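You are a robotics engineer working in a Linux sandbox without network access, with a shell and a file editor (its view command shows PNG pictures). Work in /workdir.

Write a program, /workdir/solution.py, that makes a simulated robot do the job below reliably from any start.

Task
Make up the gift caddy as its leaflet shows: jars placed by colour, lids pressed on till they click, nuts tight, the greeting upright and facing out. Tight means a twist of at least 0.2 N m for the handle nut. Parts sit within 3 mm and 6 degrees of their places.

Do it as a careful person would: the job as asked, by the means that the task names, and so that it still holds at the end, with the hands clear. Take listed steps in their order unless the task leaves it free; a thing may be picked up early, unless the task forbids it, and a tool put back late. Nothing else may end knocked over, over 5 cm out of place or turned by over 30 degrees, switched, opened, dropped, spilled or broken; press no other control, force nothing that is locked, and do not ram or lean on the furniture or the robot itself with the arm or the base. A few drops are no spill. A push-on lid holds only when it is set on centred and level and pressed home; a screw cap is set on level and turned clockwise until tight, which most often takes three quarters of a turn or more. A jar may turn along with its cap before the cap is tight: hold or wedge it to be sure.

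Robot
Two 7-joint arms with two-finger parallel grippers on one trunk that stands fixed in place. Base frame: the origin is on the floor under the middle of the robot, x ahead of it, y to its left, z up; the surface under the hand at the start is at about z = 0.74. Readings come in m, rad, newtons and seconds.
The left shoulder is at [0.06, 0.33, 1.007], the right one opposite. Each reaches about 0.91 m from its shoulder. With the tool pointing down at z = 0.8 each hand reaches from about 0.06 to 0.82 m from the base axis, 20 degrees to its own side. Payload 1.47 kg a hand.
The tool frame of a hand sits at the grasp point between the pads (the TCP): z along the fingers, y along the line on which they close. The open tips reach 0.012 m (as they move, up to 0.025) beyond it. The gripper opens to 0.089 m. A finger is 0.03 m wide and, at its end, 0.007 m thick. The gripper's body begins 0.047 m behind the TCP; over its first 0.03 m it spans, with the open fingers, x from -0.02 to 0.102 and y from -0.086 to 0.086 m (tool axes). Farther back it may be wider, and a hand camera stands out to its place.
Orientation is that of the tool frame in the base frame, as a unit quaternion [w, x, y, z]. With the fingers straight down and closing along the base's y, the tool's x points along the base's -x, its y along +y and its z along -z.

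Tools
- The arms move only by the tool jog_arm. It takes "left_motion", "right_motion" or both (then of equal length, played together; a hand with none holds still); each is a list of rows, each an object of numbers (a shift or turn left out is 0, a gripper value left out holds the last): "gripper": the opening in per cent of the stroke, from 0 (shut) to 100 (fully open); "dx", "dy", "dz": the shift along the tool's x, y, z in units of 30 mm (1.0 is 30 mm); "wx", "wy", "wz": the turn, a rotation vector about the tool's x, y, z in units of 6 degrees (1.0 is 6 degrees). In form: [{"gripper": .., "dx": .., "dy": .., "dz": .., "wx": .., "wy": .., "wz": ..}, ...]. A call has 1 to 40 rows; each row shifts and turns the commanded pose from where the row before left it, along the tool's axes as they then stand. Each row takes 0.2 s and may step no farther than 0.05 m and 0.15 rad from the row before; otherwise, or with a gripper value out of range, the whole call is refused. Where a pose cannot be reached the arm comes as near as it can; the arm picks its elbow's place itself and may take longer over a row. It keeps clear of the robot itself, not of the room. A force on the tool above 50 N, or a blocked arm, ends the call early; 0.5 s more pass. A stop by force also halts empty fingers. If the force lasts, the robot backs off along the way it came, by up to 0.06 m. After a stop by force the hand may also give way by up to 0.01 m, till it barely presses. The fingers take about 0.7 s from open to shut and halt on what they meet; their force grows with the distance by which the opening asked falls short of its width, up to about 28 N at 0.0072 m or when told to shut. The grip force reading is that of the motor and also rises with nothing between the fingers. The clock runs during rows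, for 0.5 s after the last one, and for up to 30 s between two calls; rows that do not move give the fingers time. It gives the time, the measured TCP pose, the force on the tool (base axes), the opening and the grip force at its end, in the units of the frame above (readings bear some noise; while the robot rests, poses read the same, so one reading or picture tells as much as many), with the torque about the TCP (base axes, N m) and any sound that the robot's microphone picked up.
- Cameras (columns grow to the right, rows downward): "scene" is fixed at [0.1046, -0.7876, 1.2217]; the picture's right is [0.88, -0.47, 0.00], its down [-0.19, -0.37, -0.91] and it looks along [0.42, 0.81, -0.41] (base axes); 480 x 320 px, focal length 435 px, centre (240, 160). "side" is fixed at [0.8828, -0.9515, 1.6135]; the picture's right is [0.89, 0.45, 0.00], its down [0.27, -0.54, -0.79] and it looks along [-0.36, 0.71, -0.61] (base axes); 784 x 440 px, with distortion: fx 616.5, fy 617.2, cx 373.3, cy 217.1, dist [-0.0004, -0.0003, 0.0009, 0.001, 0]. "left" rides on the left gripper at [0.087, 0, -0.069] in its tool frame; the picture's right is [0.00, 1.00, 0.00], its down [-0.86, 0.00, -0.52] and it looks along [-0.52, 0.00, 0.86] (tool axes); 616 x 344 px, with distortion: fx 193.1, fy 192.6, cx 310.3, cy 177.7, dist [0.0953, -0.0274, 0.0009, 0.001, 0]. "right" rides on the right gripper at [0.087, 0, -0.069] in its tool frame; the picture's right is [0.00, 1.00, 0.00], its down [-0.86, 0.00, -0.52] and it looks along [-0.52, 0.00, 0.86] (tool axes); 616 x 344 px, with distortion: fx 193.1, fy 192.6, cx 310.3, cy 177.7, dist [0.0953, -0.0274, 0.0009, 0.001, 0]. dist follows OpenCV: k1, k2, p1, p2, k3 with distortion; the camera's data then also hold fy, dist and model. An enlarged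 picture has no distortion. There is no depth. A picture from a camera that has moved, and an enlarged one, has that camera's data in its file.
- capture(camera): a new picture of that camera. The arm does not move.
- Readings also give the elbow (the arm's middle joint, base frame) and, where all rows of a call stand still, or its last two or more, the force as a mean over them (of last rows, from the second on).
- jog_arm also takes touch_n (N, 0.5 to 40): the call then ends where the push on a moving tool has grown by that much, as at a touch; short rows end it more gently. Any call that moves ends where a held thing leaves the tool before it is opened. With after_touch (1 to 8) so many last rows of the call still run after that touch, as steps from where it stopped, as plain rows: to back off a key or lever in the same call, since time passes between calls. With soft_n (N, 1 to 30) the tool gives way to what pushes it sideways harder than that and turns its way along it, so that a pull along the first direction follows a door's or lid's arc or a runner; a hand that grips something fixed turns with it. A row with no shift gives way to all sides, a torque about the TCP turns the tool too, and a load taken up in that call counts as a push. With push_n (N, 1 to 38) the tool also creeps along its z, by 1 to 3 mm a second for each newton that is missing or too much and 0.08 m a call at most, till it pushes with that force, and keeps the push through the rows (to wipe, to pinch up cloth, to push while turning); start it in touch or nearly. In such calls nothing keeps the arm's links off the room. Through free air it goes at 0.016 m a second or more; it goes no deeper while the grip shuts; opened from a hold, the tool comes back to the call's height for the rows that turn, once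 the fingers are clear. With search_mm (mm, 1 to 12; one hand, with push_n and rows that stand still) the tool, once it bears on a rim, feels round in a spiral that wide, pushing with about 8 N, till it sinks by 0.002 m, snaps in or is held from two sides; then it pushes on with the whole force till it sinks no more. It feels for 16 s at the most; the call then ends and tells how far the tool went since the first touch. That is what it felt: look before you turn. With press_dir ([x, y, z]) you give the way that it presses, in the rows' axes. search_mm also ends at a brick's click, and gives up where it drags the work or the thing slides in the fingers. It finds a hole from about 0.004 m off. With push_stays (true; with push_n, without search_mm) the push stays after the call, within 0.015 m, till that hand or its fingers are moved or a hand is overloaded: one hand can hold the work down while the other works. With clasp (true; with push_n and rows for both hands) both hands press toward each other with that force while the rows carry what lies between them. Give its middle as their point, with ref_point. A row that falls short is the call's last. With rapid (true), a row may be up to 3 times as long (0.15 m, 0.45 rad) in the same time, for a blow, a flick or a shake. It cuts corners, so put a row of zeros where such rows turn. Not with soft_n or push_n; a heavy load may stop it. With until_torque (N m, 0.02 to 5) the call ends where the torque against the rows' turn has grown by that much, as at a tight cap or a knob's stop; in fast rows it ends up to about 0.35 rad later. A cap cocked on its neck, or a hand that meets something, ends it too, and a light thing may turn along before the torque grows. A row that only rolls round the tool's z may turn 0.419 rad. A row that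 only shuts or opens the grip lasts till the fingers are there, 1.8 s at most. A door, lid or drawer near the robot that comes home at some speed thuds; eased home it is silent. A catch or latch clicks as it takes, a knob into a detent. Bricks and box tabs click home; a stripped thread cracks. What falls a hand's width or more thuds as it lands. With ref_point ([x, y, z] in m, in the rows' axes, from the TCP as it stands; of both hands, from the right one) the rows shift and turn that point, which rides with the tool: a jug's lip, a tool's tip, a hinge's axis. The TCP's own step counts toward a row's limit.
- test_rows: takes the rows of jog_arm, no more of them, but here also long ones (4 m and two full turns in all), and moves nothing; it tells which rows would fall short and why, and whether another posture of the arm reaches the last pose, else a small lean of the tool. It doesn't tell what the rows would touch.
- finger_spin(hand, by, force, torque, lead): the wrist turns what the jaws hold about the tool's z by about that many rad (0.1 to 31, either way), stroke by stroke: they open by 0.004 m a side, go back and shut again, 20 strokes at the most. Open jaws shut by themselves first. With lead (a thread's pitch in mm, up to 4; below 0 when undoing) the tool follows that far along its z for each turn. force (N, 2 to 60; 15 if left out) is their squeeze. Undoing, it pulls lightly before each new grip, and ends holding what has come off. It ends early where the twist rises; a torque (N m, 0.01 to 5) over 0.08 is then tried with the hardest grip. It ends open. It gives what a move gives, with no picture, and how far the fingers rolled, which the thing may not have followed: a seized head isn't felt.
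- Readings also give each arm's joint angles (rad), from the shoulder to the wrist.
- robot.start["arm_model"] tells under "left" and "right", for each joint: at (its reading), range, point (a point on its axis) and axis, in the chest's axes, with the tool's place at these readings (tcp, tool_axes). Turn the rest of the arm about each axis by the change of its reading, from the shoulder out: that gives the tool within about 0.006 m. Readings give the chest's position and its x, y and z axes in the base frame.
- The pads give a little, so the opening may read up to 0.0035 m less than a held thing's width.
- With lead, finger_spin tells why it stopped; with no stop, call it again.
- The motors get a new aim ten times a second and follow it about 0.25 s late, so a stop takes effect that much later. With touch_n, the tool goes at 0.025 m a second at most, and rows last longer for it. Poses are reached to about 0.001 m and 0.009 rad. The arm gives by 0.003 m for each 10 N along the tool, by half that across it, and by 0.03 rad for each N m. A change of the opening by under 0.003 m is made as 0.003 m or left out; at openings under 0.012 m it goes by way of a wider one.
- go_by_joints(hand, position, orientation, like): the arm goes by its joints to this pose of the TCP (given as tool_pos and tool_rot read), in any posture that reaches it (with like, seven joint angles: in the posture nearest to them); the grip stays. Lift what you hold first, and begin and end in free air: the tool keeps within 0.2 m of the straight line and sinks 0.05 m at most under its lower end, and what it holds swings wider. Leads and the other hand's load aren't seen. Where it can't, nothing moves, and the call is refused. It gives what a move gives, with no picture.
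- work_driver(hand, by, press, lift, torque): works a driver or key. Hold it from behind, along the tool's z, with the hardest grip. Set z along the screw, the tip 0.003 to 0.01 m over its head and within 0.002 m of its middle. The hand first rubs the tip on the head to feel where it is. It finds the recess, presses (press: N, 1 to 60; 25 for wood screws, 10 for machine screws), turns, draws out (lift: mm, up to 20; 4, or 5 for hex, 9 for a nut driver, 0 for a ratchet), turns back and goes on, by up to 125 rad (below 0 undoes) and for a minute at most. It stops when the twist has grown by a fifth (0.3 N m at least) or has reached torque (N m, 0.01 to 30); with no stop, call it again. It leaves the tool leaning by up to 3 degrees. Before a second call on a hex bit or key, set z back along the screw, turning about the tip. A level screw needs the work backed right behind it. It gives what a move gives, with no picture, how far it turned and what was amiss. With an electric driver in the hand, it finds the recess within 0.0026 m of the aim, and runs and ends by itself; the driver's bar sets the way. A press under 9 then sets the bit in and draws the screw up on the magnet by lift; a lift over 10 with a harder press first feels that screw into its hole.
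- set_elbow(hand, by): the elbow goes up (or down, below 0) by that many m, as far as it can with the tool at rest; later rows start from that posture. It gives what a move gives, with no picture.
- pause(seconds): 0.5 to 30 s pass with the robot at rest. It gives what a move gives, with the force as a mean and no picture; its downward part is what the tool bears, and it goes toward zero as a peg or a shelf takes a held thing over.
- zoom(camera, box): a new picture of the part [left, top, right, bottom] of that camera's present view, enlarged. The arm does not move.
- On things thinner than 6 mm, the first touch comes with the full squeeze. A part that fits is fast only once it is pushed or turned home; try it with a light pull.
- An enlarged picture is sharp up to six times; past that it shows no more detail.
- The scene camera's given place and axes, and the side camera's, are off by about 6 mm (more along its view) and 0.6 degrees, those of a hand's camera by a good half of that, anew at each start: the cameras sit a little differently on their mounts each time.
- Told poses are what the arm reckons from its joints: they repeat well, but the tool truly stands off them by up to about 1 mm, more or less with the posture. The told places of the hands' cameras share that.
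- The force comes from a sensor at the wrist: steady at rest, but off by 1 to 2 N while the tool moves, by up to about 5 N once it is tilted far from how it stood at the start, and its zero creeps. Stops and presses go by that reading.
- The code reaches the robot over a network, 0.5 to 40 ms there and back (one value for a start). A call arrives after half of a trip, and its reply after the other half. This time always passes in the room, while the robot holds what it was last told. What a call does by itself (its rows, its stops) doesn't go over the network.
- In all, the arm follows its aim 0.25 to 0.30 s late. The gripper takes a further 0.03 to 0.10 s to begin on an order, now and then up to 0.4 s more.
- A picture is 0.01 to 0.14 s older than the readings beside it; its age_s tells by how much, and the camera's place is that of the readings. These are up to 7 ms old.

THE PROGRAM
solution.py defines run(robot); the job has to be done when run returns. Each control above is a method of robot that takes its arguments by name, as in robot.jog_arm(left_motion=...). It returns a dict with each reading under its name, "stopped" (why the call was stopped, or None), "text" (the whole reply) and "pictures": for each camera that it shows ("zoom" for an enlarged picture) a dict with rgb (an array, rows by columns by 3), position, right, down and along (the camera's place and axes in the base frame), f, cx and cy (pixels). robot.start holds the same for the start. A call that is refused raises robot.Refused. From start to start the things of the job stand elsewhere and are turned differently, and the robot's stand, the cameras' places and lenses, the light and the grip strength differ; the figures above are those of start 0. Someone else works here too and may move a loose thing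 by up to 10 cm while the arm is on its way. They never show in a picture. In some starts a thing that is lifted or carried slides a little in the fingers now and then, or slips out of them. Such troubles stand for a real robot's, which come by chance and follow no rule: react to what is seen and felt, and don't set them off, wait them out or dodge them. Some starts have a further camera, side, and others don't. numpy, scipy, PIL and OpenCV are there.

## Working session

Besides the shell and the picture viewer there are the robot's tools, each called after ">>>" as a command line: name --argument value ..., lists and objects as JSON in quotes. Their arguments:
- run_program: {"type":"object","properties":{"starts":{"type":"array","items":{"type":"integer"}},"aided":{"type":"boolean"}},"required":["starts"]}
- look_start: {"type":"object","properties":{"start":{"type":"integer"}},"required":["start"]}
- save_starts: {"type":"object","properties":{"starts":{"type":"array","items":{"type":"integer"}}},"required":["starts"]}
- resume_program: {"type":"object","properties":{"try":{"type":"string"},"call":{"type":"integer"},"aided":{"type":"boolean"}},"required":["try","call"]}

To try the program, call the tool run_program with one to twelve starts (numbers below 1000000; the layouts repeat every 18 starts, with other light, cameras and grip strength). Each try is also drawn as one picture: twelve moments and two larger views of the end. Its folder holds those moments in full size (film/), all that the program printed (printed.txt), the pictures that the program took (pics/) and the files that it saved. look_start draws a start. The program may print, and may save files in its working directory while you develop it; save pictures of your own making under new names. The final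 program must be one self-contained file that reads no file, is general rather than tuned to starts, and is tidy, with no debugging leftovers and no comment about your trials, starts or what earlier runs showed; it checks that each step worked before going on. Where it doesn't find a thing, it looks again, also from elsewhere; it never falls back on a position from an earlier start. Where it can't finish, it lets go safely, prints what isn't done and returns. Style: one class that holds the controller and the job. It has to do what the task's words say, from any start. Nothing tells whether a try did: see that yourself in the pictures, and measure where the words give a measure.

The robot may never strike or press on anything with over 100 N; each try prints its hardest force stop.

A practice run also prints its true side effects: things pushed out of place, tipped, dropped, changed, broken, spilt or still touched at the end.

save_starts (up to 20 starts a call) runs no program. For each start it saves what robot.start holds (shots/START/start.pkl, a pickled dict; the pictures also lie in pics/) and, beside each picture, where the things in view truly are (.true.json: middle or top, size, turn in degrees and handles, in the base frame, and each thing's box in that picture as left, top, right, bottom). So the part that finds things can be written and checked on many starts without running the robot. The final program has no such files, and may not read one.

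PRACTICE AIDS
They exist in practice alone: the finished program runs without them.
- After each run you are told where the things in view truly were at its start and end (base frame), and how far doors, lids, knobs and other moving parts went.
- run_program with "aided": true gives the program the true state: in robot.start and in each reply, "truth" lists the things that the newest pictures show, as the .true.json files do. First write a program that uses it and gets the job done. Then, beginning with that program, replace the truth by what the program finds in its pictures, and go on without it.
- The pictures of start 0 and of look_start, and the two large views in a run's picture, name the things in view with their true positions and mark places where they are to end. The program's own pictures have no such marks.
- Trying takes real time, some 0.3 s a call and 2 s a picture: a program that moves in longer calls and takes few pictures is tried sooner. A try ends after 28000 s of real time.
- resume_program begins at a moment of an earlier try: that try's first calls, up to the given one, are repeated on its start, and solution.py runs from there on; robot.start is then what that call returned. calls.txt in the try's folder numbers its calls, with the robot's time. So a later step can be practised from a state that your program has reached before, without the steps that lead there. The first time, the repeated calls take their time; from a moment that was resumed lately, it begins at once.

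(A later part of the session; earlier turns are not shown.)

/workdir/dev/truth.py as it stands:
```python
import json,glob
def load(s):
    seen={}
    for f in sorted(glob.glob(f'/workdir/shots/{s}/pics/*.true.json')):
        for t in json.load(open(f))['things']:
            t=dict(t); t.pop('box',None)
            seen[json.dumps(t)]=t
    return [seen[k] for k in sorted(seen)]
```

```bash
cd /workdir && cat src/p5_control.py src/p6_look.py
```

```text
# ---------------------------------------------------------------- the controller and the job

class CaddyJob:
    """Drives the two arms through the leaflet's steps. A step that goes wrong raises RuntimeError."""

    def __init__(self, robot):
        self.robot = robot
        self.state = robot.start
        chest = pose(self.state["chest position"])
        self.chains = {hand: arm_chain(self.state["arm_model"][hand], chest) for hand in HANDS}
        self.aim = {hand: self.tool(hand) for hand in HANDS}
        self.aim_exact = dict.fromkeys(HANDS, False)
        self.mount = dict.fromkeys(HANDS, MOUNT)
        self.gains = {}
        self.held = dict.fromkeys(HANDS)
        self.board = Record(name="board", model=MODELS["board"], frame=None)
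        self.caddy = Record(name="caddy", model=MODELS["caddy"], frame=None)
        self.leaflet = Record(name="leaflet", model=MODELS["leaflet"], frame=None)
        self.racks = []
        self.things = [Record(name=f"{kind} {i}", kind=kind, model=MODELS[kind], frame=None, home=None, studied=False)
                       for i, (kind, _, _) in enumerate(sum(STEPS, []))]
        self.steps = [[Record(name=f"place {i}", kind=kind, anchor=self.caddy, home=home, entry=entry * MM, thing=None)
                       for i, (kind, home, entry) in enumerate(step)] for step in STEPS]
        for cell, place in zip(self.steps[2], self.steps[3]):
            place.anchor = cell
        self.stances = {}

    # ------------------------------------------------------------ readings and the room

    def tool(self, hand):
        w, x, y, z = self.state[hand + "_tool_rot"]
        return pose(self.state[hand + "_tool_pos"], Rotation.from_quat([x, y, z, w]).as_matrix())

    def opening(self, hand):
        return self.state[hand + "_opening"]

    def joints(self, hand):
        return np.array(self.state[hand + "_joint angles"])

    def supports(self):
        return [] if self.board.frame is None else [(self.board.model, self.board.frame), (TABLE, self.board.frame)]

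    def obstacles(self, *without):
        """What stands on the board and the table, as far as it is known."""
        return [(thing.model, thing.frame) for thing in (self.caddy, self.leaflet, *self.racks, *self.things)
                if thing.frame is not None and thing not in without and thing not in self.held.values()]

    def place_caddy(self, frame):
        self.caddy.frame = frame
        for thing in self.things:
            if thing.home is not None:
                thing.frame = frame @ thing.home

    # ------------------------------------------------------------ moving

    def jog(self, hand, poses, **options):
        """Lead the tool through the poses, one row each. Returns why it stopped, or None."""
        for first in range(0, len(poses), 40):
            rows, way = [], [self.aim[hand], *poses[first:first + 40]]
            for goal in way[1:]:
                step = inverse(self.aim[hand]) @ goal
                values = np.r_[step[:3, 3] / 0.03, turn_vector(step) / np.radians(6)].round(7)
                rows.append(dict(zip(("dx", "dy", "dz", "wx", "wy", "wz"), map(float, values))))
                self.aim[hand] = goal
            self.state = self.robot.jog_arm(**{hand + "_motion": rows}, **options)
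            if self.state["stopped"] or "push_n" in options:
                self.lose_aim(hand)
            if "row's line" in (self.state["stopped"] or ""):
                line = [blend(a, b, share) for a, b in zip(way, way[1:]) for share in np.linspace(0, 1, 21)]
                self.aim[hand] = min(line, key=lambda frame: stride(frame, self.aim[hand], 0.005))
            if self.state["stopped"]:
                return self.state["stopped"]
        return None

    def lose_aim(self, hand):
        self.aim[hand], self.aim_exact[hand] = self.tool(hand), False

    def through(self, hand, waypoints, step=0.025):
        """The poses of the rows that lead straight from one waypoint to the next."""
        return [frame for a, b in zip([self.aim[hand], *waypoints], waypoints) for frame in straight(a, b, step)]

    def move(self, hand, *waypoints, step=0.025, settle=3):
        """Go through free air from waypoint to waypoint, and let the arm come to rest."""
        stopped = self.jog(hand, self.through(hand, waypoints, step) + [waypoints[-1]] * settle)
        if stopped:
            raise RuntimeError(stopped)
        if np.linalg.norm(self.tool(hand)[:3, 3] - waypoints[-1][:3, 3]) > 0.005:
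            self.lose_aim(hand)
            raise RuntimeError(f"the {hand} hand fell short")

    def arrive(self, hand, *waypoints):
        """Like move, but with a last step that is too large for the motors to leave out."""
        *way, goal = waypoints
        self.move(hand, *way, lifted(goal, 0.004) @ spin(2, 1.6), goal)

    def set_posture(self, hand, goal, angles):
        """Go by the joints, which also tells the exact pose that the arm is commanded to."""
        x, y, z, w = Rotation.from_matrix(goal[:3, :3]).as_quat()
        try:
            self.state = self.robot.go_by_joints(hand=hand, position=goal[:3, 3].tolist(),
                                                 orientation=[float(v) for v in (w, x, y, z)], like=angles.tolist())
        except self.robot.Refused:
            return
        self.aim[hand], self.aim_exact[hand] = goal, True
        if self.state["stopped"]:
            self.lose_aim(hand)
            raise RuntimeError(self.state["stopped"])

    def bodies(self, hand):
        """The hand and what it holds, each with its pose in the tool's frame."""
        thing = self.held[hand]
        return [(hand_at(self.opening(hand)), pose())] + ([(thing.model, thing.in_hand)] if thing else [])

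    def ladder(self, hand, frame, bodies, back=0.0, level=SAFE_Z):
        """Poses that lead from this one back along the tool and then up, till the bodies are above the level.

        They draw toward the shoulder where the arm needs it. None if it cannot follow.
        """
        chain = self.chains[hand]
        start = frame @ pose((0, 0, -back))
        height = level - min(carry(start @ place, body.hull)[:, 2].min() for body, place in bodies)
        inward = unit((chain.points[0] - frame[:3, 3]) * (1, 1, 0))
        rungs, pull = [frame, start] if back else [frame], 0.0
        for rise in np.linspace(0, height, int(np.ceil(max(height, 0) / 0.02)) + 1)[1:]:
            while stretch(chain, pose(UP * rise + inward * pull) @ start) > FULL_STRETCH - 0.003:
                pull += 0.003
                if pull > rise + 0.01:
                    return None
            rungs.append(pose(UP * rise + inward * pull) @ start)
        return rungs

    def route(self, hand, goal):
        """Poses that lead to the goal clear of everything: up, across by the joints, and down."""
        chain, other, bodies = self.chains[hand], OTHER[hand], self.bodies(hand)
        obstacles = self.obstacles() + [(hand_at(self.opening(other)), self.tool(other))]
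        for level in SAFE_Z + np.array([-0.002, 0.03, 0.06, 0.1]):
            up, down = (self.ladder(hand, end, bodies, level=level) for end in (self.aim[hand], goal))
            end = down and joints_for(chain, down[-1])
            if up is None or end is None:
                continue
            begin = joints_for(chain, up[-1])
            if begin is None or abs(begin[6] - self.joints(hand)[6]) > 2:
                begin = self.joints(hand)
            fine = [forward(chain, begin + (end - begin) * share)[0] for share in np.linspace(0, 1, 25)]
            count = int(np.ceil(24 * max(stride(a, b, 0.04) for a, b in zip(fine, fine[1:])) + 0.01))
            errors = inverse(fine[0]) @ up[-1], inverse(fine[-1]) @ down[-1]
            across = [forward(chain, begin + (end - begin) * share)[0] @ blend(*errors, share)
                      for share in np.arange(1, count) / count]
            if all(gap(body, frame @ place, obstacles, 0.012) >= 0.012 for frame in across for body, place in bodies):
                return up[1:] + across + down[::-1]
        raise RuntimeError(f"no free way for the {hand} hand")

    def travel(self, hand, goal):
        """Bring the hand to a pose in free air, with the other hand out of the way."""
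        if goal is not PARKED[hand]:
            self.park(OTHER[hand])
        angles = joints_for(self.chains[hand], goal)
        if angles is None:
            raise RuntimeError(f"out of the {hand} hand's reach")
        self.move(hand, *self.route(hand, goal), step=0.045)
        if not self.aim_exact[hand] or abs(self.joints(hand)[2]) > 0.3:
            self.set_posture(hand, goal, angles)

    def park(self, hand):
        if stride(self.tool(hand), PARKED[hand], 0.02) > 1:
            self.travel(hand, PARKED[hand])

    def set_grip(self, hand, width):
        percent = float(np.clip(100 * width / STROKE, 0, 100))
        self.state = self.robot.jog_arm(**{hand + "_motion": [{"gripper": percent}, {}]})
        if self.state["stopped"]:
            self.lose_aim(hand)

    # ------------------------------------------------------------ looking

    def picture(self, hand, points=None, border=0.012):
        """A picture from the hand's camera, enlarged round the points (base frame) if some are given."""
        lens = self.robot.start["pictures"][hand]
        size = np.array(lens["rgb"].shape[1::-1], float)
        middle, half = size / 2, size / 2
        if points is not None:
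            local = carry(inverse(self.tool(hand) @ self.mount[hand]), points)
            flat = np.clip(local[:, :2] / np.maximum(local[:, 2:], 0.02), -1.5, 1.5)
            square = (flat ** 2).sum(1, keepdims=True)
            bent = flat * (1 + lens["dist"][0] * square + lens["dist"][1] * square ** 2)
            pixels = bent * lens["f"] + (lens["cx"], lens["cy"])
            low, high = np.clip([pixels.min(0), pixels.max(0)], 0, size)
            wanted = (high - low) / 2 + border * lens["f"] / max(np.median(local[:, 2]), 0.05)
            half = size / 2 * np.clip((wanted / half).max(), 1 / 5, 1)
            middle = np.clip((low + high) / 2, half, size - half)
        region = [int(round(v)) for v in (*(middle - half), *(middle + half))]
        shot = self.robot.zoom(camera=hand, box=region)["pictures"]["zoom"]
        if hand not in self.gains:
            self.gains[hand] = white_balance(shot["rgb"])
        axes = Rotation.from_matrix(np.array([shot["right"], shot["down"], shot["along"]]).T).as_matrix()
        tool = pose(self.tool(hand)[:3, 3], axes @ MOUNT[:3, :3].T)
        return make_view(shot, hand, tool, self.mount[hand], self.opening(hand), self.gains[hand])

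    def picture_of(self, hand, thing, border=0.012):
        return self.picture(hand, carry(thing.frame, thing.model.hull), border)

    def viewpoints(self, hand, target, distance, pitch):
        """Poses from which the hand's camera faces the target, by their wrist's roll.

        The camera looks straight down at a pitch of 30 degrees, and the tool does at 0.
        """
        inward = unit((self.chains[hand].points[0] - target) * (1, 1, 0))
        found = []
        for yaw in range(0, 360, 20):
            facing = spin(2, yaw) @ spin(1, pitch) @ DOWN
            sight = (facing @ MOUNT)[:3, :3] @ unit(np.array([0, -0.1, 1]))
            for slant in (0.0, 0.2, 0.4):
                frame = pose(target - distance * unit(sight - slant * inward) - facing[:3, :3] @ MOUNT[:3, 3], facing)
                frame = lifted(frame, max(SAFE_Z + 0.035 - frame[2, 3], 0))
                angles = joints_for(self.chains[hand], frame)
                if angles is not None and abs(angles[6]) < 2.3 and stretch(self.chains[hand], frame) < 0.63 \
                        and gap(hand_at(STROKE), frame, self.obstacles()) >= 0.03:
                    found.append((angles[6], frame))
                    break
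        return [frame for _, frame in sorted(found, key=lambda entry: entry[0])]

    def nearer_hand(self, point):
        return min(HANDS, key=lambda hand: np.linalg.norm(self.chains[hand].points[0] - point))

    def look_round(self, hand, target, radius, distance, shares, pitch=0):
        """Pictures of what lies within the radius of the target, from viewpoints at these shares of the wrist's roll."""
        frames = self.viewpoints(hand, target, distance, pitch)
        chosen = [frames[round(share * (len(frames) - 1))] for share in shares] if frames else []
        views = []
        for frame in chosen[::-1] if self.joints(hand)[6] > 0 else chosen:
            self.travel(hand, frame)
            views.append(self.picture(hand, target + rim(cylinder(radius / MM, (0, 30)), 0)))
        return views

    def overview(self, hand, y, x=0.47):
        """A wide picture from high above the table."""
        facing = spin(2, 180) @ spin(1, 31) @ DOWN
        self.travel(hand, pose(np.array([x, y, 1.17]) - facing[:3, :3] @ MOUNT[:3, 3], facing))
        return self.picture(hand)

    def find_caddy(self, views, middle, reach):
        """Find the caddy anew near the middle. Returns whether it was found."""
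        contents = [thing for thing in self.things if thing.home is not None]
        offers = candidates("caddy", views, middle, reach, self.board.frame)
        if not offers or offers[0][1] < 0.3:
            return False
        frame = offers[0][0]
        if self.caddy.frame is not None and frame[:3, 0] @ self.caddy.frame[:3, 0] < 0:
            frame = frame @ spin(2, 180)
        for reaches in ((8, 6, 4), (4, 3, 2, 1)):
            inside = [(thing.model, frame @ thing.home) for thing in contents]
            frame, found = fit_pose(self.caddy.model, frame, views, inside, (10, 10, 0.01), (0.01, 0.01, 4), reaches)
        if found > 0.4:
            self.place_caddy(frame)
        return found > 0.4

    def calibrate(self, hand, views):
        """Learn how the hand's camera truly sits, from views of the caddy. Returns all the views, corrected."""
        middle = carry(self.caddy.frame, (0, 0, 0.03))
        views = views + self.look_round(hand, middle, 0.12, 0.29, (0.0, 0.5, 1.0), pitch=0)
        views = views + self.look_round(hand, middle, 0.12, 0.29, (0.25, 0.75), pitch=30)
        for _ in range(2):
            self.mount[hand], frame, found = fit_mount(views, self.caddy.frame, self.obstacles(self.caddy))
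            for view in views:
                view.camera = view.tool @ self.mount[hand]
            front, back = (coloured_share(MODELS["holder"].painted, np.array([frame @ spin(2, yaw)]), views, MM)[0]
                           for yaw in (0, 180))
            self.place_caddy(frame if front >= back else frame @ spin(2, 180))
            if front >= back:
                break
        print("CAL", hand, found, front, back)  # DEV
        if found < 0.5 or len(views) < 4:
            raise RuntimeError("the caddy did not show clearly")
        return views

    def survey(self):
        """Find the board, the caddy and the leaflet, and calibrate both cameras."""
        for attempt in range(4):
            try:
                wide = {hand: [self.overview(hand, y + 0.04 * attempt, 0.47 + 0.02 * attempt)]
                        for hand, y in (("right", -0.1), ("left", 0.3))}
                views = wide["right"] + wide["left"]
                offers = candidates("board", views, np.array([0.55, 0.05]), 0.3, None)
                if not offers or offers[0][1] < 0.6:
                    raise RuntimeError("the board was not found")
                self.board.frame = offers[0][0]
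                self.leaflet.frame = find_leaflet(views, self.board.frame)
                if not self.find_caddy(views, self.board.frame[:3, 3], 0.35):
                    raise RuntimeError("the caddy was not found")
                views = [view for hand in HANDS for view in self.calibrate(hand, wide[hand])]
                break
            except RuntimeError as trouble:
                print("Looking again:", trouble)
        else:
            raise RuntimeError("the board and the caddy were not found")
        self.board.frame, _ = fit_pose(self.board.model, self.board.frame, views, self.obstacles(),
                                       (10, 10, 0.01), (0.01, 0.01, 2), (10, 8, 6, 4, 2, 1))
        self.leaflet.frame = find_leaflet(views, self.board.frame)
        self.racks = [Record(name=f"rack {i}", model=model, frame=self.board.frame @ frame)
                      for i, (_, frame, model) in enumerate(RACKS)]
        self.take_stock([view for hand in HANDS for view in wide[hand]])

    def take_stock(self, views=()):
        """Find all loose parts afresh, with further looks from elsewhere while some are missing."""
        loose = [thing for thing in self.things if thing.home is None and thing not in self.held.values()]
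        views = list(views)
        for pitch, shares in ((30, (0.5,)), (10, (0.2, 0.8)), (0, (0.0, 0.5, 1.0))):
            for hand, y in (("right", -0.27), ("right", -0.03), ("left", 0.2), ("left", 0.42)):
                if self.held[hand] is None:
                    views += self.look_round(hand, carry(self.board.frame, (0.02, y, 0)), 0.2, 0.36, shares, pitch)
            for thing in loose:
                thing.frame, thing.studied = None, False
            wanted = Counter(thing.kind for thing in loose)
            found = find_plates(views, wanted, self.racks, self.obstacles())
            others = self.obstacles() + [(MODELS[kind], frame) for kind, frame in found]
            found += find_parts(views, wanted, carry(self.board.frame, (0, 0.08, 0)), 0.52, others, self.board.frame)
            for kind, frame in found:
                next(thing for thing in loose if thing.kind == kind and thing.frame is None).frame = frame
            if len(found) == len(loose):
                return

    def relocate(self, thing, views):
        """Measure a resting thing where it is believed to be. Returns whether it is there."""
        others = self.obstacles(thing)
        if thing.kind in PLATES:
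            frame, found = fit_pose(thing.model, thing.frame, views, others, (1, 4, 0.3), (0.01, 1, 1),
                                    (3, 2, 1, 0.5, 0.3), thing.frame)
        else:
            offers = candidates(thing.kind, [blinded(view, others) for view in views],
                                carry(thing.frame, thing.model.middle), 0.013, self.board.frame)
            if not offers or offers[0][1] < 0.2:
                return False
            frame, found = settle(thing.kind, offers[0][0], views, others, self.board.frame)
        print("SEE", thing.name, round(found, 2), (carry(frame, thing.model.middle) * 1000).round(1), round(lean(frame)))  # DEV
        if found > 0.4:
            thing.frame = min((frame @ turned for turned in symmetries(thing.kind)),
                              key=lambda twin: stride(twin, thing.frame, 1.0))
        return found > 0.4

    def track(self, anchor, views, others):
        """Measure the caddy or a rack once more. Returns whether it is where it was believed to be."""
        level = pose(np.r_[anchor.frame[:2, 3], BOARD_TOP]) @ spin(2, heading(anchor.frame))
        frame, found = fit_pose(anchor.model, level, views, self.obstacles(anchor) + others, (3, 3, 0.5), (0.05, 0.05, 1),
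                                (4, 3, 2, 1, 0.5, 0.3))
        print("TRACK", round(found, 2), show(frame, anchor.frame), end=" ")  # DEV
        if found > 0.5:
            anchor.frame = frame
            self.place_caddy(self.caddy.frame)
        return found > 0.5

    def confirm(self, thing, views, others=(), height=0.01):
        """Measure a resting thing once more. Returns whether it is where it was believed to be."""
        plate = thing.kind in PLATES
        frame, found = fit_pose(thing.model, thing.frame, views, self.obstacles(thing) + list(others),
                                (0.7 if plate else 4, 4, height), (0.01, 0.01, 1 if plate else 4), (4, 3, 2, 1, 0.5, 0.3),
                                thing.frame if plate else None)
        print("CONFIRM", thing.name, round(found, 2), show(frame, thing.frame))  # DEV
        if found > 0.4:
            thing.frame = frame
            if thing.home is not None:
                thing.home = inverse(self.caddy.frame) @ frame
        return found > 0.4

    def sight(self, hand, thing, place, close):
        """Measure the held thing and what it goes into, both in the same pictures."""
        anchor = place.anchor if place.anchor in (self.board, *self.racks) else self.caddy
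        views = [self.picture_of(hand, thing if anchor is self.board else anchor, 0.03)]
        tool = views[0].tool
        if close:
            both = np.vstack([carry(frame, thing.model.hull) for frame in (tool @ thing.in_hand, self.goal(place))])
            views.append(self.picture(hand, both[carry(inverse(tool), both)[:, 0] > -0.03]))
            held, seen = fit_pose(thing.model, tool @ thing.in_hand, views, [], (1.5, 0.4, 0.7 if thing.kind in PLATES else 2),
                                  (0.2, 1, 0.2), (4, 3, 2, 1, 0.5, 0.3), tool)
            print("HELD", round(seen, 2), show(inverse(tool) @ held, thing.in_hand), end=" ")  # DEV
            if seen > 0.4:
                thing.in_hand = inverse(tool) @ held
        load = [(thing.model, tool @ thing.in_hand)]
        if anchor is not self.board and not self.track(anchor, views, load) and anchor is self.caddy:
            if not self.find_caddy([self.picture(hand)], anchor.frame[:3, 3], 0.14):
                raise RuntimeError("the caddy is not where it was")
        if not close and place.anchor in self.things and not self.confirm(place.anchor, views, load):
            raise RuntimeError("the jar is not where it was")
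```

```bash
cd /workdir && cat src/p7_plan.py src/p8_steps.py src/p9_run.py; cat dev/tail.py dev/build.sh dev/log.sh
```

```text
    # ------------------------------------------------------------ planning

    @staticmethod
    def goal(place):
        return place.anchor.frame @ place.home

    def stance(self, hand, thing, grasp, frame, slack):
        """The best way for the hand to have this grasp on the thing while it rests at this pose, or None."""
        key = hand, thing.name, grasp.name, frame.tobytes(), slack
        if key in self.stances:
            return self.stances[key]
        chain, obstacles = self.chains[hand], self.obstacles(thing)
        fingers = hand_at(max(grasp.width + slack, 0.0125))
        offers = []
        for turned in symmetries(thing.kind):
            tool = frame @ turned @ grasp.frame
            outward = unit((tool[:3, 3] - 0.247 * tool[:3, 2] - chain.points[0])[:2])
            roll = np.arccos(np.clip(outward @ unit(tool[:2, 0]), -1, 1))
            apart = np.linalg.norm((tool - PARKED[OTHER[hand]])[:2, 3])
            if tool[2, 2] < -0.5 and stretch(chain, tool) < FULL_STRETCH and apart > 0.2:
                cost = (roll / 2) ** 4 + 3 * abs(tool[2, 1]) + max(stretch(chain, tool) - 0.62, 0) * 40 + max(0.35 - apart, 0) * 10
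                offers.append((cost, turned, tool))
        best = None
        for cost, turned, tool in sorted(offers, key=lambda offer: offer[0]):
            if best and cost >= best.cost:
                break
            room = gap(fingers, tool, obstacles, 0.009)
            cost += (0.009 - room) * 300
            if room < 0.002 or (best and cost >= best.cost) or gap(fingers, tool, self.supports(), 0.002) < 0.0015:
                continue
            if self.can_leave(hand, tool, fingers, (thing.model, inverse(grasp.frame)), obstacles):
                best = Record(hand=hand, grasp=grasp, turned=turned, cost=cost)
        self.stances[key] = best
        return best

    def can_leave(self, hand, tool, fingers, load, obstacles):
        """Whether the arm reaches this pose and can rise from it, both empty and with its load."""
        empty, loaded = self.ladder(hand, tool, [(fingers, pose())], BACK), self.ladder(hand, tool, [(fingers, pose()), load])
        if empty is None or loaded is None:
            return False
        for frame in (tool, empty[-1], loaded[-1]):
            angles = joints_for(self.chains[hand], frame)
            if angles is None or abs(angles[6]) > 2.55:
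                return False
        drawn_in = [frame for frame in loaded if np.linalg.norm((frame - tool)[:2, 3]) > MM]
        return all(gap(fingers, frame, obstacles, 0.002) >= 0.002 for frame in empty[1:] + loaded[1:]) \
            and all(gap(load[0], frame @ load[1], obstacles, 0.004) >= 0.004 for frame in drawn_in)

    def rests(self, thing):
        """Places where the thing can be put down and taken anew, best first."""
        others = self.obstacles(thing)
        if thing.kind in PLATES:
            return [Record(anchor=rack, home=pose(), entry=0.008) for rack in self.racks
                    if rack.model.half[1] < thing.model.half[1] and gap(thing.model, rack.frame, others) > 0]
        radius = thing.model.half[:2].max()
        spots = np.array([(x, y, 0) for x in np.arange(-0.12, 0.13, 0.03) for y in np.arange(-0.33, 0.58, 0.03)])
        points = carry(self.board.frame, spots)
        room = np.min([distance_to(model.shape, carry(inverse(frame), points + 0.01 * UP)) for model, frame in others], 0)
        level = np.abs(beyond(self.board.frame, points).max(1)) > thing.model.half[0] + 0.015
        reach = np.linalg.norm(points[:, None] - [chain.points[0] for chain in self.chains.values()], axis=2)
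        merit = np.minimum(room, radius + 0.07) - 0.1 * np.abs(reach.min(1) - 0.55) - 0.03 * reach.max(1)
        places, chosen = [], []
        for i in np.argsort(-merit):
            if level[i] and room[i] > thing.model.half[0] + 0.02 and len(chosen) < 8 \
                    and all(np.linalg.norm(points[i] - point) > 0.08 for point in chosen):
                chosen.append(points[i])
                spot = pose(spots[i] + UP * (support(self.board.frame, points[i]) - BOARD_TOP))
                homes = [spot]
                if thing.kind in JARS:
                    homes += [spot @ at(0, 0, 26, yaw) @ spin(1, 90) @ at(0, 0, -30) for yaw in range(0, 360, 90)]
                places += [Record(anchor=self.board, home=home, entry=0.01) for home in homes
                           if gap(thing.model, self.board.frame @ home, others) > 0.015
                           and beyond(self.board.frame, carry(self.board.frame @ home, thing.model.corners)).max(1).prod() > 0]
        return sorted(places, key=lambda place: lean(place.home) > 45)

    def best_put(self, hand, thing, grasp, place, rests, depth):
        """Where and how to put the held thing, so that it reaches its place after so many rests. None if it cannot."""
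        if depth == 0:
            fit = abs(grasp.tilt) <= {"nut": 0, "lid": 10}.get(thing.kind, 90)
            stance = fit and self.stance(hand, thing, grasp, self.goal(place), NARROW)
            return Record(**vars(stance), place=place) if stance else None
        for rest in rests:
            stance = self.stance(hand, thing, grasp, self.goal(rest), WIDE)
            if stance and stance.cost < 4 and self.best_pick(thing, self.goal(rest), place, rests, depth - 1):
                return Record(**vars(stance), place=rest)
        return None

    def best_pick(self, thing, frame, place, rests, depth):
        """How to take the thing from this pose, so that it reaches its place after so many rests. None if it cannot."""
        best, least = None, np.inf
        for grasp, hand in product(grasps(thing.kind), HANDS):
            if grasp.cost < least:
                pick = self.stance(hand, thing, grasp, frame, WIDE)
                put = pick and grasp.cost + pick.cost < least and self.best_put(hand, thing, grasp, place, rests, depth)
                if put and grasp.cost + pick.cost + put.cost < least:
                    best, least = Record(**vars(pick), put=put, total=grasp.cost + pick.cost + put.cost), grasp.cost + pick.cost + put.cost
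        return best

    def choose(self, places):
        """The next thing to take, the place that it is meant for, and how to take it."""
        self.stances = {}
        pairs = [(thing, place) for place in places for thing in self.things
                 if thing.kind == place.kind and thing.home is None and thing.frame is not None]
        pairs.sort(key=lambda pair: (lean(pair[0].frame) > 10, np.linalg.norm((pair[0].frame - self.caddy.frame)[:3, 3])))
        for depth in range(3):
            for thing, place in pairs:
                pick = self.best_pick(thing, thing.frame, place, self.rests(thing) if depth else [], depth)
                if pick:
                    return thing, place, pick
        raise RuntimeError("no part is in reach" if pairs else "a part is missing")


    # ------------------------------------------------------------ the steps

    def reach_down(self, hand, rungs, level):
        """Come down the ladder, ready to stop at a touch, till the hand and its load are about to pass the level."""
        lowest = [min(carry(rung @ place, body.hull)[:, 2].min() for body, place in self.bodies(hand)) for rung in rungs]
        way = [rung for rung, height in zip(rungs, lowest) if height >= level and rung[2, 3] < self.aim[hand][2, 3] + MM][::-1]
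        if way and self.jog(hand, self.through(hand, way, 0.02) + way[-1:] * 3, touch_n=8):
            raise RuntimeError("something is in the way")

    def rise(self, hand, back=0.0):
        """Leave the work gently, and go up into free air."""
        rungs = self.ladder(hand, self.aim[hand], self.bodies(hand), back) or [self.aim[hand], lifted(self.aim[hand], 0.05)]
        if len(rungs) > 1:
            self.move(hand, *rungs[1:3], step=0.007, settle=0)
            self.move(hand, *rungs[-1:] if len(rungs) < 4 else rungs[3:])

    def fetch(self, thing, pick):
        """Take the thing up as planned."""
        hand, grasp = pick.hand, pick.grasp
        self.set_grip(hand, grasp.width + WIDE)

        def rungs():
            return self.ladder(hand, thing.frame @ pick.turned @ grasp.frame, self.bodies(hand), BACK)

        self.travel(hand, rungs()[-1])
        for level in (BOARD_TOP + 0.07, 0):
            if not self.confirm(thing, [self.picture_of(hand, thing, 0.015)]):
                raise RuntimeError(f"the {thing.kind} is not where it was")
            self.reach_down(hand, rungs(), level)
        self.set_grip(hand, 0)
        print("GRIP", hand, thing.name, round(self.opening(hand) * 1000, 1), self.state[hand + "_gripper_force"], show(self.tool(hand), self.aim[hand]))  # DEV
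        if not max(grasp.width - 0.005, 0.0008) < self.opening(hand) < grasp.width + 0.003:
            raise RuntimeError(f"the fingers missed the {thing.kind}")
        self.held[hand], thing.grasp, thing.in_hand = thing, grasp, inverse(grasp.frame)
        self.rise(hand)

    def lower(self, hand, goal, entry):
        """Slide the load down to the goal, slowly where it enters and where it lands. Returns how far above it stopped."""
        marks = [(entry - 0.003, 0.0015), (0.005, 0.004)] if entry > 0.012 else []
        poses = [self.aim[hand]]
        for height, step in marks + [(-0.005, 0.0015)]:
            poses += straight(poses[-1], lifted(goal, height), step)
        stopped = self.jog(hand, poses[1:], touch_n=4)
        print("LOWER", (stopped or "")[:18], show(self.tool(hand), goal), self.state[hand + "_wrist_force"])  # DEV
        return self.tool(hand)[2, 3] - goal[2, 3]

    def deliver(self, hand, thing, put):
        """Set the held thing into its place or onto a rest, and let go."""
        place = put.place

        def target():
            return self.goal(place) @ put.turned @ inverse(thing.in_hand)

        self.travel(hand, self.ladder(hand, target(), self.bodies(hand))[-1])
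        self.sight(hand, thing, place, False)
        hover = place.entry + 0.009
        self.reach_down(hand, self.ladder(hand, lifted(target(), hover), self.bodies(hand)), 0)
        for shift in ((0, 0), (0, 0), (1, 0), (-1, 0), (0, 1), (0, -1)):
            self.sight(hand, thing, place, True)
            goal = pose(self.goal(place)[:3, :2] @ shift * MM) @ target()
            self.arrive(hand, lifted(goal, hover))
            print("ARRIVE", show(self.tool(hand), self.aim[hand]), end=" ")  # DEV
            if self.lower(hand, goal, place.entry) < min(0.009, place.entry - 0.0012):
                break
            self.move(hand, lifted(goal, hover), step=0.004)
        else:
            raise RuntimeError(f"the {thing.kind} does not go in")
        if thing.kind == "nut" and place.anchor is not self.board:
            self.tighten(hand, goal)
        frame = self.tool(hand) @ thing.in_hand
        thing.frame = pose((frame - self.goal(place))[:3, 3] * (1, 1, 0)) @ self.goal(place) @ put.turned
        self.held[hand] = None
        self.set_grip(hand, max(put.grasp.width + NARROW, 0.0125, self.opening(hand)))
        if thing.kind == "lid" and place.anchor is not self.board:
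            self.press(hand, thing.frame @ at(0, 0, 14, 90) @ DOWN @ pose((0, 0, -tip_reach(0))))
        self.rise(hand, BACK)

    def press(self, hand, top):
        """Press on a lid with the shut finger tips, harder step by step, till it clicks.

        Under the load the arm yields away from its shoulder, so each step steers against that.
        """
        self.move(hand, lifted(self.aim[hand], 0.016), lifted(top, 0.008), step=0.007, settle=0)
        self.set_grip(hand, 0)
        inward = unit((self.chains[hand].points[0] - top[:3, 3]) * (1, 1, 0))
        idle, aim, clicked = np.array(self.state[hand + "_wrist_force"]), top, False
        force = np.zeros(3)
        while not clicked and force[2] < 38 and aim[2, 3] > top[2, 3] - 0.04:
            drift = ((self.tool(hand) - top)[:3, 3] - 0.0002 * force) * (1, 1, 0)
            aim = pose(0.001 * inward - 0.7 * drift - 0.004 * UP) @ aim
            stopped = self.jog(hand, self.through(hand, [aim], 0.003) + [aim])
            force, clicked = self.state[hand + "_wrist_force"] - idle, "snap" in self.state.get("heard", "")
            print("PRESS", stopped, show(aim, top), show(self.tool(hand), top), force.round(1), self.state.get("heard"))  # DEV
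            if stopped:
                break
        self.move(hand, top, lifted(top, 0.008), step=0.004, settle=0)
        if not clicked:
            raise RuntimeError("the lid did not click")

    def tighten(self, hand, seat):
        """Screw the nut down till it takes the torque."""
        for _ in range(5):
            self.state = self.robot.finger_spin(hand=hand, by=31, force=20, torque=0.3, lead=1.0)
            self.lose_aim(hand)
            print("SPIN", show(self.tool(hand), seat), self.state["stopped"], self.state["fingers rolled"], self.opening(hand))  # DEV
            if self.state["stopped"]:
                break
        if "torque asked" not in (self.state["stopped"] or "") or self.tool(hand)[2, 3] > seat[2, 3] + 0.004:
            raise RuntimeError("the nut did not come tight")

    def open_places(self):
        """The places that are still empty in the leaflet's earliest unfinished step."""
        for step in self.steps:
            places = [place for place in step if place.thing is None]
            if places:
                return places
        return []

    def advance(self, places):
        """Move one thing into its place, or onto a rest on its way there."""
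        thing, place, pick = self.choose(places)
        if not thing.studied and (lean(thing.frame) > 5 or abs(beyond(self.board.frame, thing.frame[:3, 3]).max()) < 0.025):
            self.study(self.nearer_hand(thing.frame[:3, 3]), thing)
            return
        print("PLAN", self.state["clock"], thing.name, pick.hand, pick.grasp.tilt, pick.put.place is place)  # DEV
        self.fetch(thing, pick)
        self.deliver(pick.hand, thing, pick.put)
        if pick.put.place is place:
            views = [self.picture_of(pick.hand, self.caddy)]
            self.track(self.caddy, views, [])
        else:
            views = []
        if not self.confirm(thing, views + [self.picture_of(pick.hand, thing)], height=2 if thing.kind in PLATES else 0.01):
            raise RuntimeError(f"the {thing.kind} is not where it was put")
        if pick.put.place is place:
            thing.home, place.thing = inverse(self.caddy.frame) @ thing.frame, thing
            print("DONE", thing.name, show(thing.frame, self.goal(place) @ pick.put.turned))  # DEV
            for lid_place in self.steps[3]:
                if lid_place.anchor is place:
                    lid_place.anchor = thing

    def study(self, hand, thing):
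        """Measure a thing from several sides."""
        views = self.look_round(hand, carry(thing.frame, thing.model.middle), thing.model.half.max(), 0.24, (0.1, 0.5, 0.9))
        if not self.relocate(thing, views):
            raise RuntimeError(f"the {thing.kind} is not where it was")
        thing.studied = True

    def recover(self):
        """Get the hands free after a setback, and look at everything anew."""
        for hand in HANDS:
            thing = self.held[hand]
            if thing and self.opening(hand) < max(2 * thing.model.half[0] - 0.005, 0.0008):
                self.held[hand] = thing = None
            if thing:
                self.rise(hand)
                self.stances = {}
                for rest in self.rests(thing):
                    stance = self.stance(hand, thing, thing.grasp, self.goal(rest), WIDE)
                    if stance:
                        self.deliver(hand, thing, Record(**vars(stance), place=rest))
                        break
                else:
                    raise SystemError("held")
            else:
                self.set_grip(hand, min(self.opening(hand) + NARROW, STROKE))
                self.rise(hand, BACK)
        self.find_caddy([self.overview("left", 0.15)], self.caddy.frame[:3, 3], 0.14)
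        self.take_stock()

    def work(self):
        self.survey()
        setbacks, upset = 0, False
        while self.open_places():
            try:
                if upset:
                    self.recover()
                    upset = False
                checkpoint(self)  # DEV
                self.advance(self.open_places())
            except RuntimeError as trouble:
                print("Setback:", trouble)
                setbacks, upset = setbacks + 1, True
                if setbacks > 2:
                    raise
        for hand in HANDS:
            self.park(hand)


def run(robot):
    CaddyJob(robot).work()


# ---- dev
import pickle, traceback, time, os
np.set_printoptions(suppress=True, linewidth=200)
def show(a, b):
    return str(np.r_[(a[:3, 3] - b[:3, 3]) * 1e3, np.degrees(turn_vector(a @ inverse(b)))].round(1).tolist()).replace(',', '')
def sounds(st):
    return [st['heard']] if st.get('heard') else []
VIEWS = []; LOG = []; TIMES = Counter(); CALLS = Counter()
_picture = CaddyJob.picture
def picture(self, hand, *a, **k):
    v = _picture(self, hand, *a, **k)
    VIEWS.append(dict(hand=hand, f=v.f, cx=v.centre[0] + .5, cy=v.centre[1] + .5, tool=v.tool, opening=self.opening(hand), mount=self.mount[hand], gains=v.gains, call=sum(CALLS.values()),
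        world={t.name: t.frame for t in (self.board, self.caddy, self.leaflet, *self.things)},
        held=self.held[hand] and (self.held[hand].name, self.held[hand].in_hand)))
    print(f"[{len(VIEWS)}]", end=" ")
    return v
CaddyJob.picture = picture
class Timed:
    def __init__(s, r): s.r = r; s.start = r.start; s.Refused = r.Refused
    def __getattr__(s, n):
        def f(**k):
            t = time.time()
            try:
                out = getattr(s.r, n)(**k)
                LOG.append((sum(CALLS.values()) + 1, n, {a: b for a, b in k.items() if 'motion' not in a}, {a: b for a, b in out.items() if a != 'pictures'}))
                for l in sounds(out): print('SOUND', sum(CALLS.values()) + 1, l[:200])
                return out
            finally: TIMES[n] += time.time() - t; CALLS[n] += 1
        return f
def checkpoint(j):
    n = sum(CALLS.values()); print('CK', n, end=' ')
    pickle.dump({**{k: v for k, v in vars(j).items() if k not in ('robot', 'state', 'stances', 'survey')}, 'start': {**j.robot.start, 'pictures': {h: j.robot.start['pictures'][h] for h in HANDS}}, 'calls': n}, open(f'ck_{n}.pkl', 'wb'))
def run(robot):
    robot = Timed(robot); t0 = time.time(); now = robot.start
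    if now['clock'] > 5:
        ck = pickle.load(open('/workdir/dev/ck.pkl', 'rb')); robot.start = ck.pop('start'); CALLS['before'] = ck.pop('calls')
        j = CaddyJob(robot); vars(j).update(ck); j.state = now; j.survey = lambda: None
        for t in j.things: t.model = MODELS[t.kind]
        j.caddy.model = MODELS['caddy']
        for step, told in zip(j.steps, STEPS):
            for pl, (k, h, e) in zip(step, told): pl.home, pl.entry = h, e * MM
    else:
        j = CaddyJob(robot)
    try:
        j.work()
    except Exception:
        print(traceback.format_exc()[-700:])
    pickle.dump(LOG, open('log.pkl', 'wb'))
    pickle.dump(VIEWS, open('views.pkl', 'wb'))
    print('END', j.state['clock'], round(time.time() - t0), {k: (CALLS[k], round(v)) for k, v in TIMES.items()})
    print('.' * 40 + '\n' + ' ' * 2500)
#!/bin/bash
# build.sh [devfile...] : solution.py = src/p*.py (+ dev tails); without tails the "# DEV" lines are stripped
cd /workdir
if [ $# = 0 ]; then cat src/p*.py | grep -v '# DEV' > solution.py; else cat src/p*.py > solution.py; fi
for f in "$@"; do cat dev/$f >> solution.py; done; python3 -m py_compile solution.py && rm -rf __pycache__
#!/bin/bash
# log.sh run_dir_prefix : the printed text, compact
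for d in /workdir/runs/$1*; do echo "== $d"; grep -v '^ *$' $d/printed.txt | sed 's/-0\.0\b/0/g; s/\b0\.0\b/0/g; s/stopped in //' | cut -c1-${W:-230}; done
```

```bash
cd /workdir && cat dev/off.py dev/plan.py dev/parts.py dev/base.py; ls runs/019_start18 runs/019_start18/film | head -60; du -sh runs; df -h . | tail -1
```

```text
import glob,pickle,sys,json,time
sys.path.insert(0,'/workdir/dev')
import truth as _t
open('/tmp/all.py','w').write(''.join(open(_f).read() for _f in sorted(glob.glob('/workdir/src/p*.py'))))
exec(compile(open('/tmp/all.py').read(),'/tmp/all.py','exec'))
def rundir(s): return [d for d in sorted(glob.glob(f'/workdir/runs/*_start{s}')) if d.split('/')[-1][:3] in('009','010','011')][-1]
def views(s,tags=None,hand=None,mounts=None):
    out=[]; D=pickle.load(open(rundir(s)+'/views.pkl','rb')); G={d['hand']:white_balance(d['rgb']) for d in D if d['tag']=='wide'}
    for d in D:
        if (tags and d['tag'] not in tags) or (hand and d['hand']!=hand): continue
        v=make_view(d,d['hand'],d['tool'],mounts[d['hand']] if mounts else MOUNT,d['opening'],G[d['hand']]); v.tag=d['tag']; v.hand=d['hand']; out.append(v)
    return out
truth=_t.load
def draw(v,items,k=1,img=None):
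    im=cv2.resize((v.rgb if img is None else img)[...,::-1].copy(),None,fx=k,fy=k,interpolation=cv2.INTER_CUBIC)
    for it in items:
        m,fr=it[:2]; col=it[2] if len(it)>2 else (255,255,0)
        p,_=visible_edges(m,fr,v,[])
        for q in (project(v,carry(inverse(v.camera)@fr,p))+.5)*k-.5: im[int(round(q[1])),int(round(q[0]))]=col
    return im
def sheet(ims,cols,name='a'):
    h=max(i.shape[0] for i in ims); w=max(i.shape[1] for i in ims); out=[]
    for i in ims:
        c=np.zeros((h,w,3),np.uint8); c[:i.shape[0],:i.shape[1]]=i if i.ndim==3 else i[...,None]; out.append(c)
    while len(out)%cols: out.append(out[0]*0)
    cv2.imwrite(f'/workdir/dev/{name}.png',np.vstack([np.hstack(out[i:i+cols]) for i in range(0,len(out),cols)]))
def label(im,t): cv2.putText(im,str(t),(4,14),0,.5,(255,255,0),1); return im

def true_caddy(s):
    t=[t for t in truth(s) if 'caddy' in t['name']][0]
    return pose(np.array(t['centre'])-[0,0,.073])@spin(2,t['yaw']+90)@pose((.0045,0,0))
def err(a,b):
    d=inverse(b)@a; return np.r_[(a[:3,3]-b[:3,3])*1e3,np.degrees(turn_vector(d))].round(1)
np.set_printoptions(suppress=True,linewidth=200)
def runviews(run,s):
    d=glob.glob(f'/workdir/runs/{run}_start{s}')[0]; D=pickle.load(open(d+'/views.pkl','rb')); fs=sorted(glob.glob(d+'/pics/*_zoom.png'),key=lambda f:int(f.split('/')[-1].split('_')[0]))
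    fs=fs[len(fs)-len(D):]; out=[None]
    for f,e in zip(fs,D):
        v=make_view({**e,'rgb':cv2.imread(f)[...,::-1].copy()},e['hand'],e['tool'],e['mount'],e['opening'],e['gains']); v.world=e['world']; v.held=e['held']; v.opening=e['opening']; v.call=e.get('call'); out.append(v)
    return out
def kind_of(n): return n if n in MODELS else n.rsplit(' ',1)[0]
def drawworld(v,k=1):
    it=[(MODELS[kind_of(n)],f) for n,f in v.world.items() if f is not None and not (v.held and v.held[0]==n)]
    if v.held: it.append((MODELS[kind_of(v.held[0])],v.tool@v.held[1],(0,255,0)))
    return draw(v,it,k)
from off import *
M=pickle.load(open('mounts.pkl','rb')); W=pickle.load(open('world.pkl','rb')); L=pickle.load(open('leaf.pkl','rb'))
def job(s):
    j=CaddyJob(Record(start=pickle.load(open(f'/workdir/shots/{s}/start.pkl','rb'))))
    j.board.frame=b=M[s]['board']; j.caddy.frame=M[s]['leftcaddy']; j.leaflet.frame=L[s]
    j.racks=[Record(name=f'rack {i}',model=m,frame=b@f) for i,(_,f,m) in enumerate(RACKS)]
    j.things=[Record(name=f'{k} {i}',kind=k,model=MODELS[k],frame=f,home=None,views=[]) for i,(k,f) in enumerate(W[s]+[(k,b@f) for k,f,_ in RACKS])]
    return j
if __name__=='__main__':
  for s in map(int,sys.argv[1:]):
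    j=job(s); t0=time.time(); out=f'{s}:'
    for step in STEPS:
        places=[Record(name=i,kind=k,anchor=j.caddy,home=h,entry=e*MM) for i,(k,h,e) in enumerate(step)]; out+=' | '+step[0][0][:3]
        while places:
            try: thing,place,p=j.choose(places)
            except RuntimeError as e: out+=f' FAIL{[p.name for p in places]}'; break
            g=p.grasp; out+=f" {p.hand[0]}{g.tilt or ''}"+(f'({p.total:.0f})' if p.total>4 else '')
            thing.frame=j.goal(p.put.place)@p.put.turned@inverse(p.turned)
            if p.put.place is place: thing.home=inverse(j.caddy.frame)@thing.frame; places.remove(place)
            else: out+='>rest'+('L' if lean(thing.frame)>45 else '')
            if time.time()-t0>200: out+='SLOW'; break
    print(out,round(time.time()-t0),'s',flush=True)
from off import *
M=pickle.load(open('mounts.pkl','rb'))
NAME={'yellow jar':'plain roll jar','green jar':'seaweed roll jar','orange jar':'chilli roll jar','lid':'jar lid','bar':'carrying bar','nut':'handle nut'}
W={'green jar':2,'yellow jar':2,'orange jar':2,'lid':6,'bar':1,'nut':2}
ims=[]; world={}
for s in map(int,sys.argv[1:]) if sys.argv[1:] else range(18):
    t0=time.time(); T=truth(s); b=M[s]['board']; vs=views(s,['wide','tile'],None,M[s])
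    others=[(MODELS['caddy'],M[s]['leftcaddy'])]
    F=find_parts(vs,W,b[:3,3]+[0,.08,0],.5,others,b); out=f'{s}: {len(F)}'; world[s]=F
    for kind,f2 in F:
            m=MODELS[kind]; c=carry(f2,m.middle)
            t=min([t for t in T if t['name']==NAME[kind]],key=lambda t:np.linalg.norm(c-t['centre'])); e=(c-t['centre'])*1e3
            if kind=='lid' and np.linalg.norm(e)>40:
                if lean(f2)>3: out+=f' (lean {lean(f2):.0f})'
                continue
            if np.abs(e).max()>2 or abs(lean(f2)-t['tilt'])>4: out+=f" {kind[:3]}{e.round(1)}{lean(f2):.0f}/{t['tilt']}"
            if t['tilt']==90: out+=f' mouth{f2[:2,2].round(1)} {mouth_first(f2,vs):.0f}'
    print(out,round(time.time()-t0),'s')
    ims.append(label(draw(views(s,['wide'],'left',M[s])[0],[(MODELS[k],f) for k,f in F]),s)[:270])
sheet(ims,3)
if not sys.argv[1:]: pickle.dump(world,open('world.pkl','wb'))
import numpy as np, cv2
from scipy.spatial.transform import Rotation as Rot
def quat2R(q):
    return Rot.from_quat([q[1],q[2],q[3],q[0]]).as_matrix()
def R2quat(R):
    x,y,z,w=Rot.from_matrix(R).as_quat(); return [float(w),float(x),float(y),float(z)]
R0=np.diag([-1.,1,-1])
def Rz(a): return Rot.from_euler('z',a,degrees=True).as_matrix()
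def Ry(a): return Rot.from_euler('y',a,degrees=True).as_matrix()
def Rx(a): return Rot.from_euler('x',a,degrees=True).as_matrix()
class B:
    def __init__(s,robot):
        s.r=robot; s.last=robot.start; s.n=0
    def pose(s,h):
        return np.array(s.last[h+'_tool_pos']),quat2R(s.last[h+'_tool_rot'])
    def rows(s,h,p,R,step=0.04,turn=0.13,grip=None):
        p0,Rc=s.pose(h)
        rv=Rot.from_matrix(Rc.T@R).as_rotvec()
        n=int(max(1,np.ceil(np.linalg.norm(p-p0)/step),np.ceil(np.linalg.norm(rv)/turn)))
        out=[]
        for i in range(n):
            d=Rc.T@(p-p0)/n/0.03; w=rv/n/np.radians(6)
            row=dict(dx=d[0],dy=d[1],dz=d[2],wx=w[0],wy=w[1],wz=w[2])
            if grip is not None: row['gripper']=grip
            out.append({k:float(v) for k,v in row.items()})
            Rc=Rc@Rot.from_rotvec(rv/n).as_matrix()
        return out
    def move(s,h,p,R=None,step=0.04,grip=None,**kw):
        p=np.array(p,float)
        if R is None: R=s.pose(h)[1]
        rows=s.rows(h,p,R,step,grip=grip)
        for i in range(0,len(rows),40):
            s.last=s.r.jog_arm(**{h+'_motion':rows[i:i+40]},**kw)
        q,Q=s.pose(h)
        print('move',h,np.round(p,4),'err',np.round((q-p)*1000,1),'rot',np.round(np.degrees(Rot.from_matrix(R.T@Q).as_rotvec()),2),s.last['stopped'],s.last['clock'],s.last[h+'_wrist_force'],list(s.last['pictures']))
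        return s.last
    def zoom(s,c,box):
        r=s.r.zoom(camera=c,box=box); return r['pictures']['zoom']
    def cap(s,c):
        r=s.r.capture(camera=c); return r['pictures'][c]
    def look(s,h,X,mag):
        p,R=s.pose(h); c=p+R@[.087,0,-.069]
        ax=R@np.array([[0,1,0],[-.8554,0,-.5179],[-.5179,0,.8554]]).T
        v=ax.T@(np.array(X)-c); x,y=v[0]/v[2],v[1]/v[2]; r2=x*x+y*y; k=1+.0953*r2-.0274*r2*r2
        u,w=310.3+193.1*x*k,177.7+192.6*y*k
        a,b=308/mag,172/mag
        u=np.clip(u,a,616-a); w=np.clip(w,b,344-b)
        return s.zoom(h,[int(u-a),int(w-b),int(u+a),int(w+b)])
    def view(s,h,X,d,yaw=0,pitch=0,mag=2):
        # camera at distance d from X, its axis through X
        R=Rz(yaw)@Ry(pitch)@R0
        c=np.array(X)-d*(R@[-.5179,0,.8554])
        s.move(h,c-R@[.087,0,-.069],R)
        return s.look(h,X,mag)
class Arm:
    def __init__(s,m,chest):
        P=np.array(m['point'])+chest;A=np.array(m['axis']);A/=np.linalg.norm(A,axis=1)[:,None];t=np.array(m['tcp'])+chest;T=np.array(m['tool_axes']).T
        for i in range(7):
            R=Rot.from_rotvec(-m['at'][i]*A[i]).as_matrix()
            P[i+1:]=(P[i+1:]-P[i])@R.T+P[i];A[i+1:]=A[i+1:]@R.T;t=R@(t-P[i])+P[i];T=R@T
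        s.P,s.A,s.t,s.T=P,A,t,Rot.from_matrix(T).as_matrix(); s.lim=np.array(m['range'])
    def fk(s,q):
        R=np.eye(3);t=np.zeros(3);P=[];A=[]
        for i in range(7):
            P.append(R@s.P[i]+t);A.append(R@s.A[i])
            Q=cv2.Rodrigues(s.A[i]*q[i])[0]
            t=t+R@(s.P[i]-Q@s.P[i]);R=R@Q
        return R@s.t+t,R@s.T,np.array(P),np.array(A)
    def ik(s,p,R):
        w=p-.247*R[:,2]-s.P[0]; sg=s.A[0][2]
        q=np.array([sg*np.arctan2(w[1],w[0]),0.2,0,1.6,0,1.3,0.])
        Q=s.fk(q)[1]; q[6]=sg*np.arctan2((Q.T@R)[1,0],(Q.T@R)[0,0])
        for it in range(60):
            t,Q,P,A=s.fk(q); e=np.r_[p-t,.3*cv2.Rodrigues(R@Q.T)[0].ravel()]
            if np.linalg.norm(e)<1e-4: break
            J=np.vstack([np.cross(A,t-P).T,.3*A.T]); J[:,2]=0
            d=J.T@np.linalg.solve(J@J.T+1e-4*np.eye(6),e); q=q+d*min(1,.4/abs(d).max())
        else: return None
        q[6]=(q[6]+np.pi)%(2*np.pi)-np.pi
        return q
def go(s,h,p,R):
    if not hasattr(s,'arms'): s.arms={k:Arm(s.r.start['arm_model'][k],np.array(s.r.start['chest position'])) for k in ('left','right')}
    p=np.array(p,float); q=s.arms[h].ik(p,R)
    s.last=s.r.go_by_joints(hand=h,position=[float(v) for v in p],orientation=R2quat(R),like=[float(v) for v in np.clip(q,-3.04,3.04)])
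    t,Q=s.pose(h)
    print('go',h,p,np.round(q,2),s.last[h+'_joint angles'],np.round((t-p)*1000,1),np.round(np.degrees(Rot.from_matrix(R.T@Q).as_rotvec()),2),s.last['stopped'],s.last['clock'])
B.go=go
def view2(s,h,X,d,yaw,pitch,mag):
    R=Rz(yaw)@Ry(pitch)@R0
    c=np.array(X)-d*(R@[-.5179,0,.8554]); p=c-R@[.087,0,-.069]
    q=s.arms[h].ik(p,R)
    if q is None or abs(q[6])>3: print('skip',h,yaw,pitch); return
    s.go(h,p,R); z=s.look(h,X,mag); t,Q=s.pose(h)
    s.log.append([h,t.tolist(),Q.tolist(),z['position'].tolist(),z['right'].tolist(),z['down'].tolist(),z['along'].tolist(),s.last[h+'_joint angles']]); return z
B.view2=view2
runs/019_start18:
calls.txt
ck_119.pkl
ck_141.pkl
ck_165.pkl
ck_187.pkl
ck_209.pkl
ck_217.pkl
ck_239.pkl
ck_262.pkl
ck_270.pkl
ck_300.pkl
ck_43.pkl
ck_75.pkl
ck_97.pkl
film
film.png
log.pkl
pics
printed.txt
solution.py
views.pkl

runs/019_start18/film:
00_0s.png
01_31s.png
02_62s.png
03_88s.png
04_122s.png
05_156s.png
06_214s.png
07_265s.png
08_332s.png
09_413s.png
10_517s.png
11_610s.png
1.6G	runs
/dev/vda        252G  3.1G   79G   4% /
```

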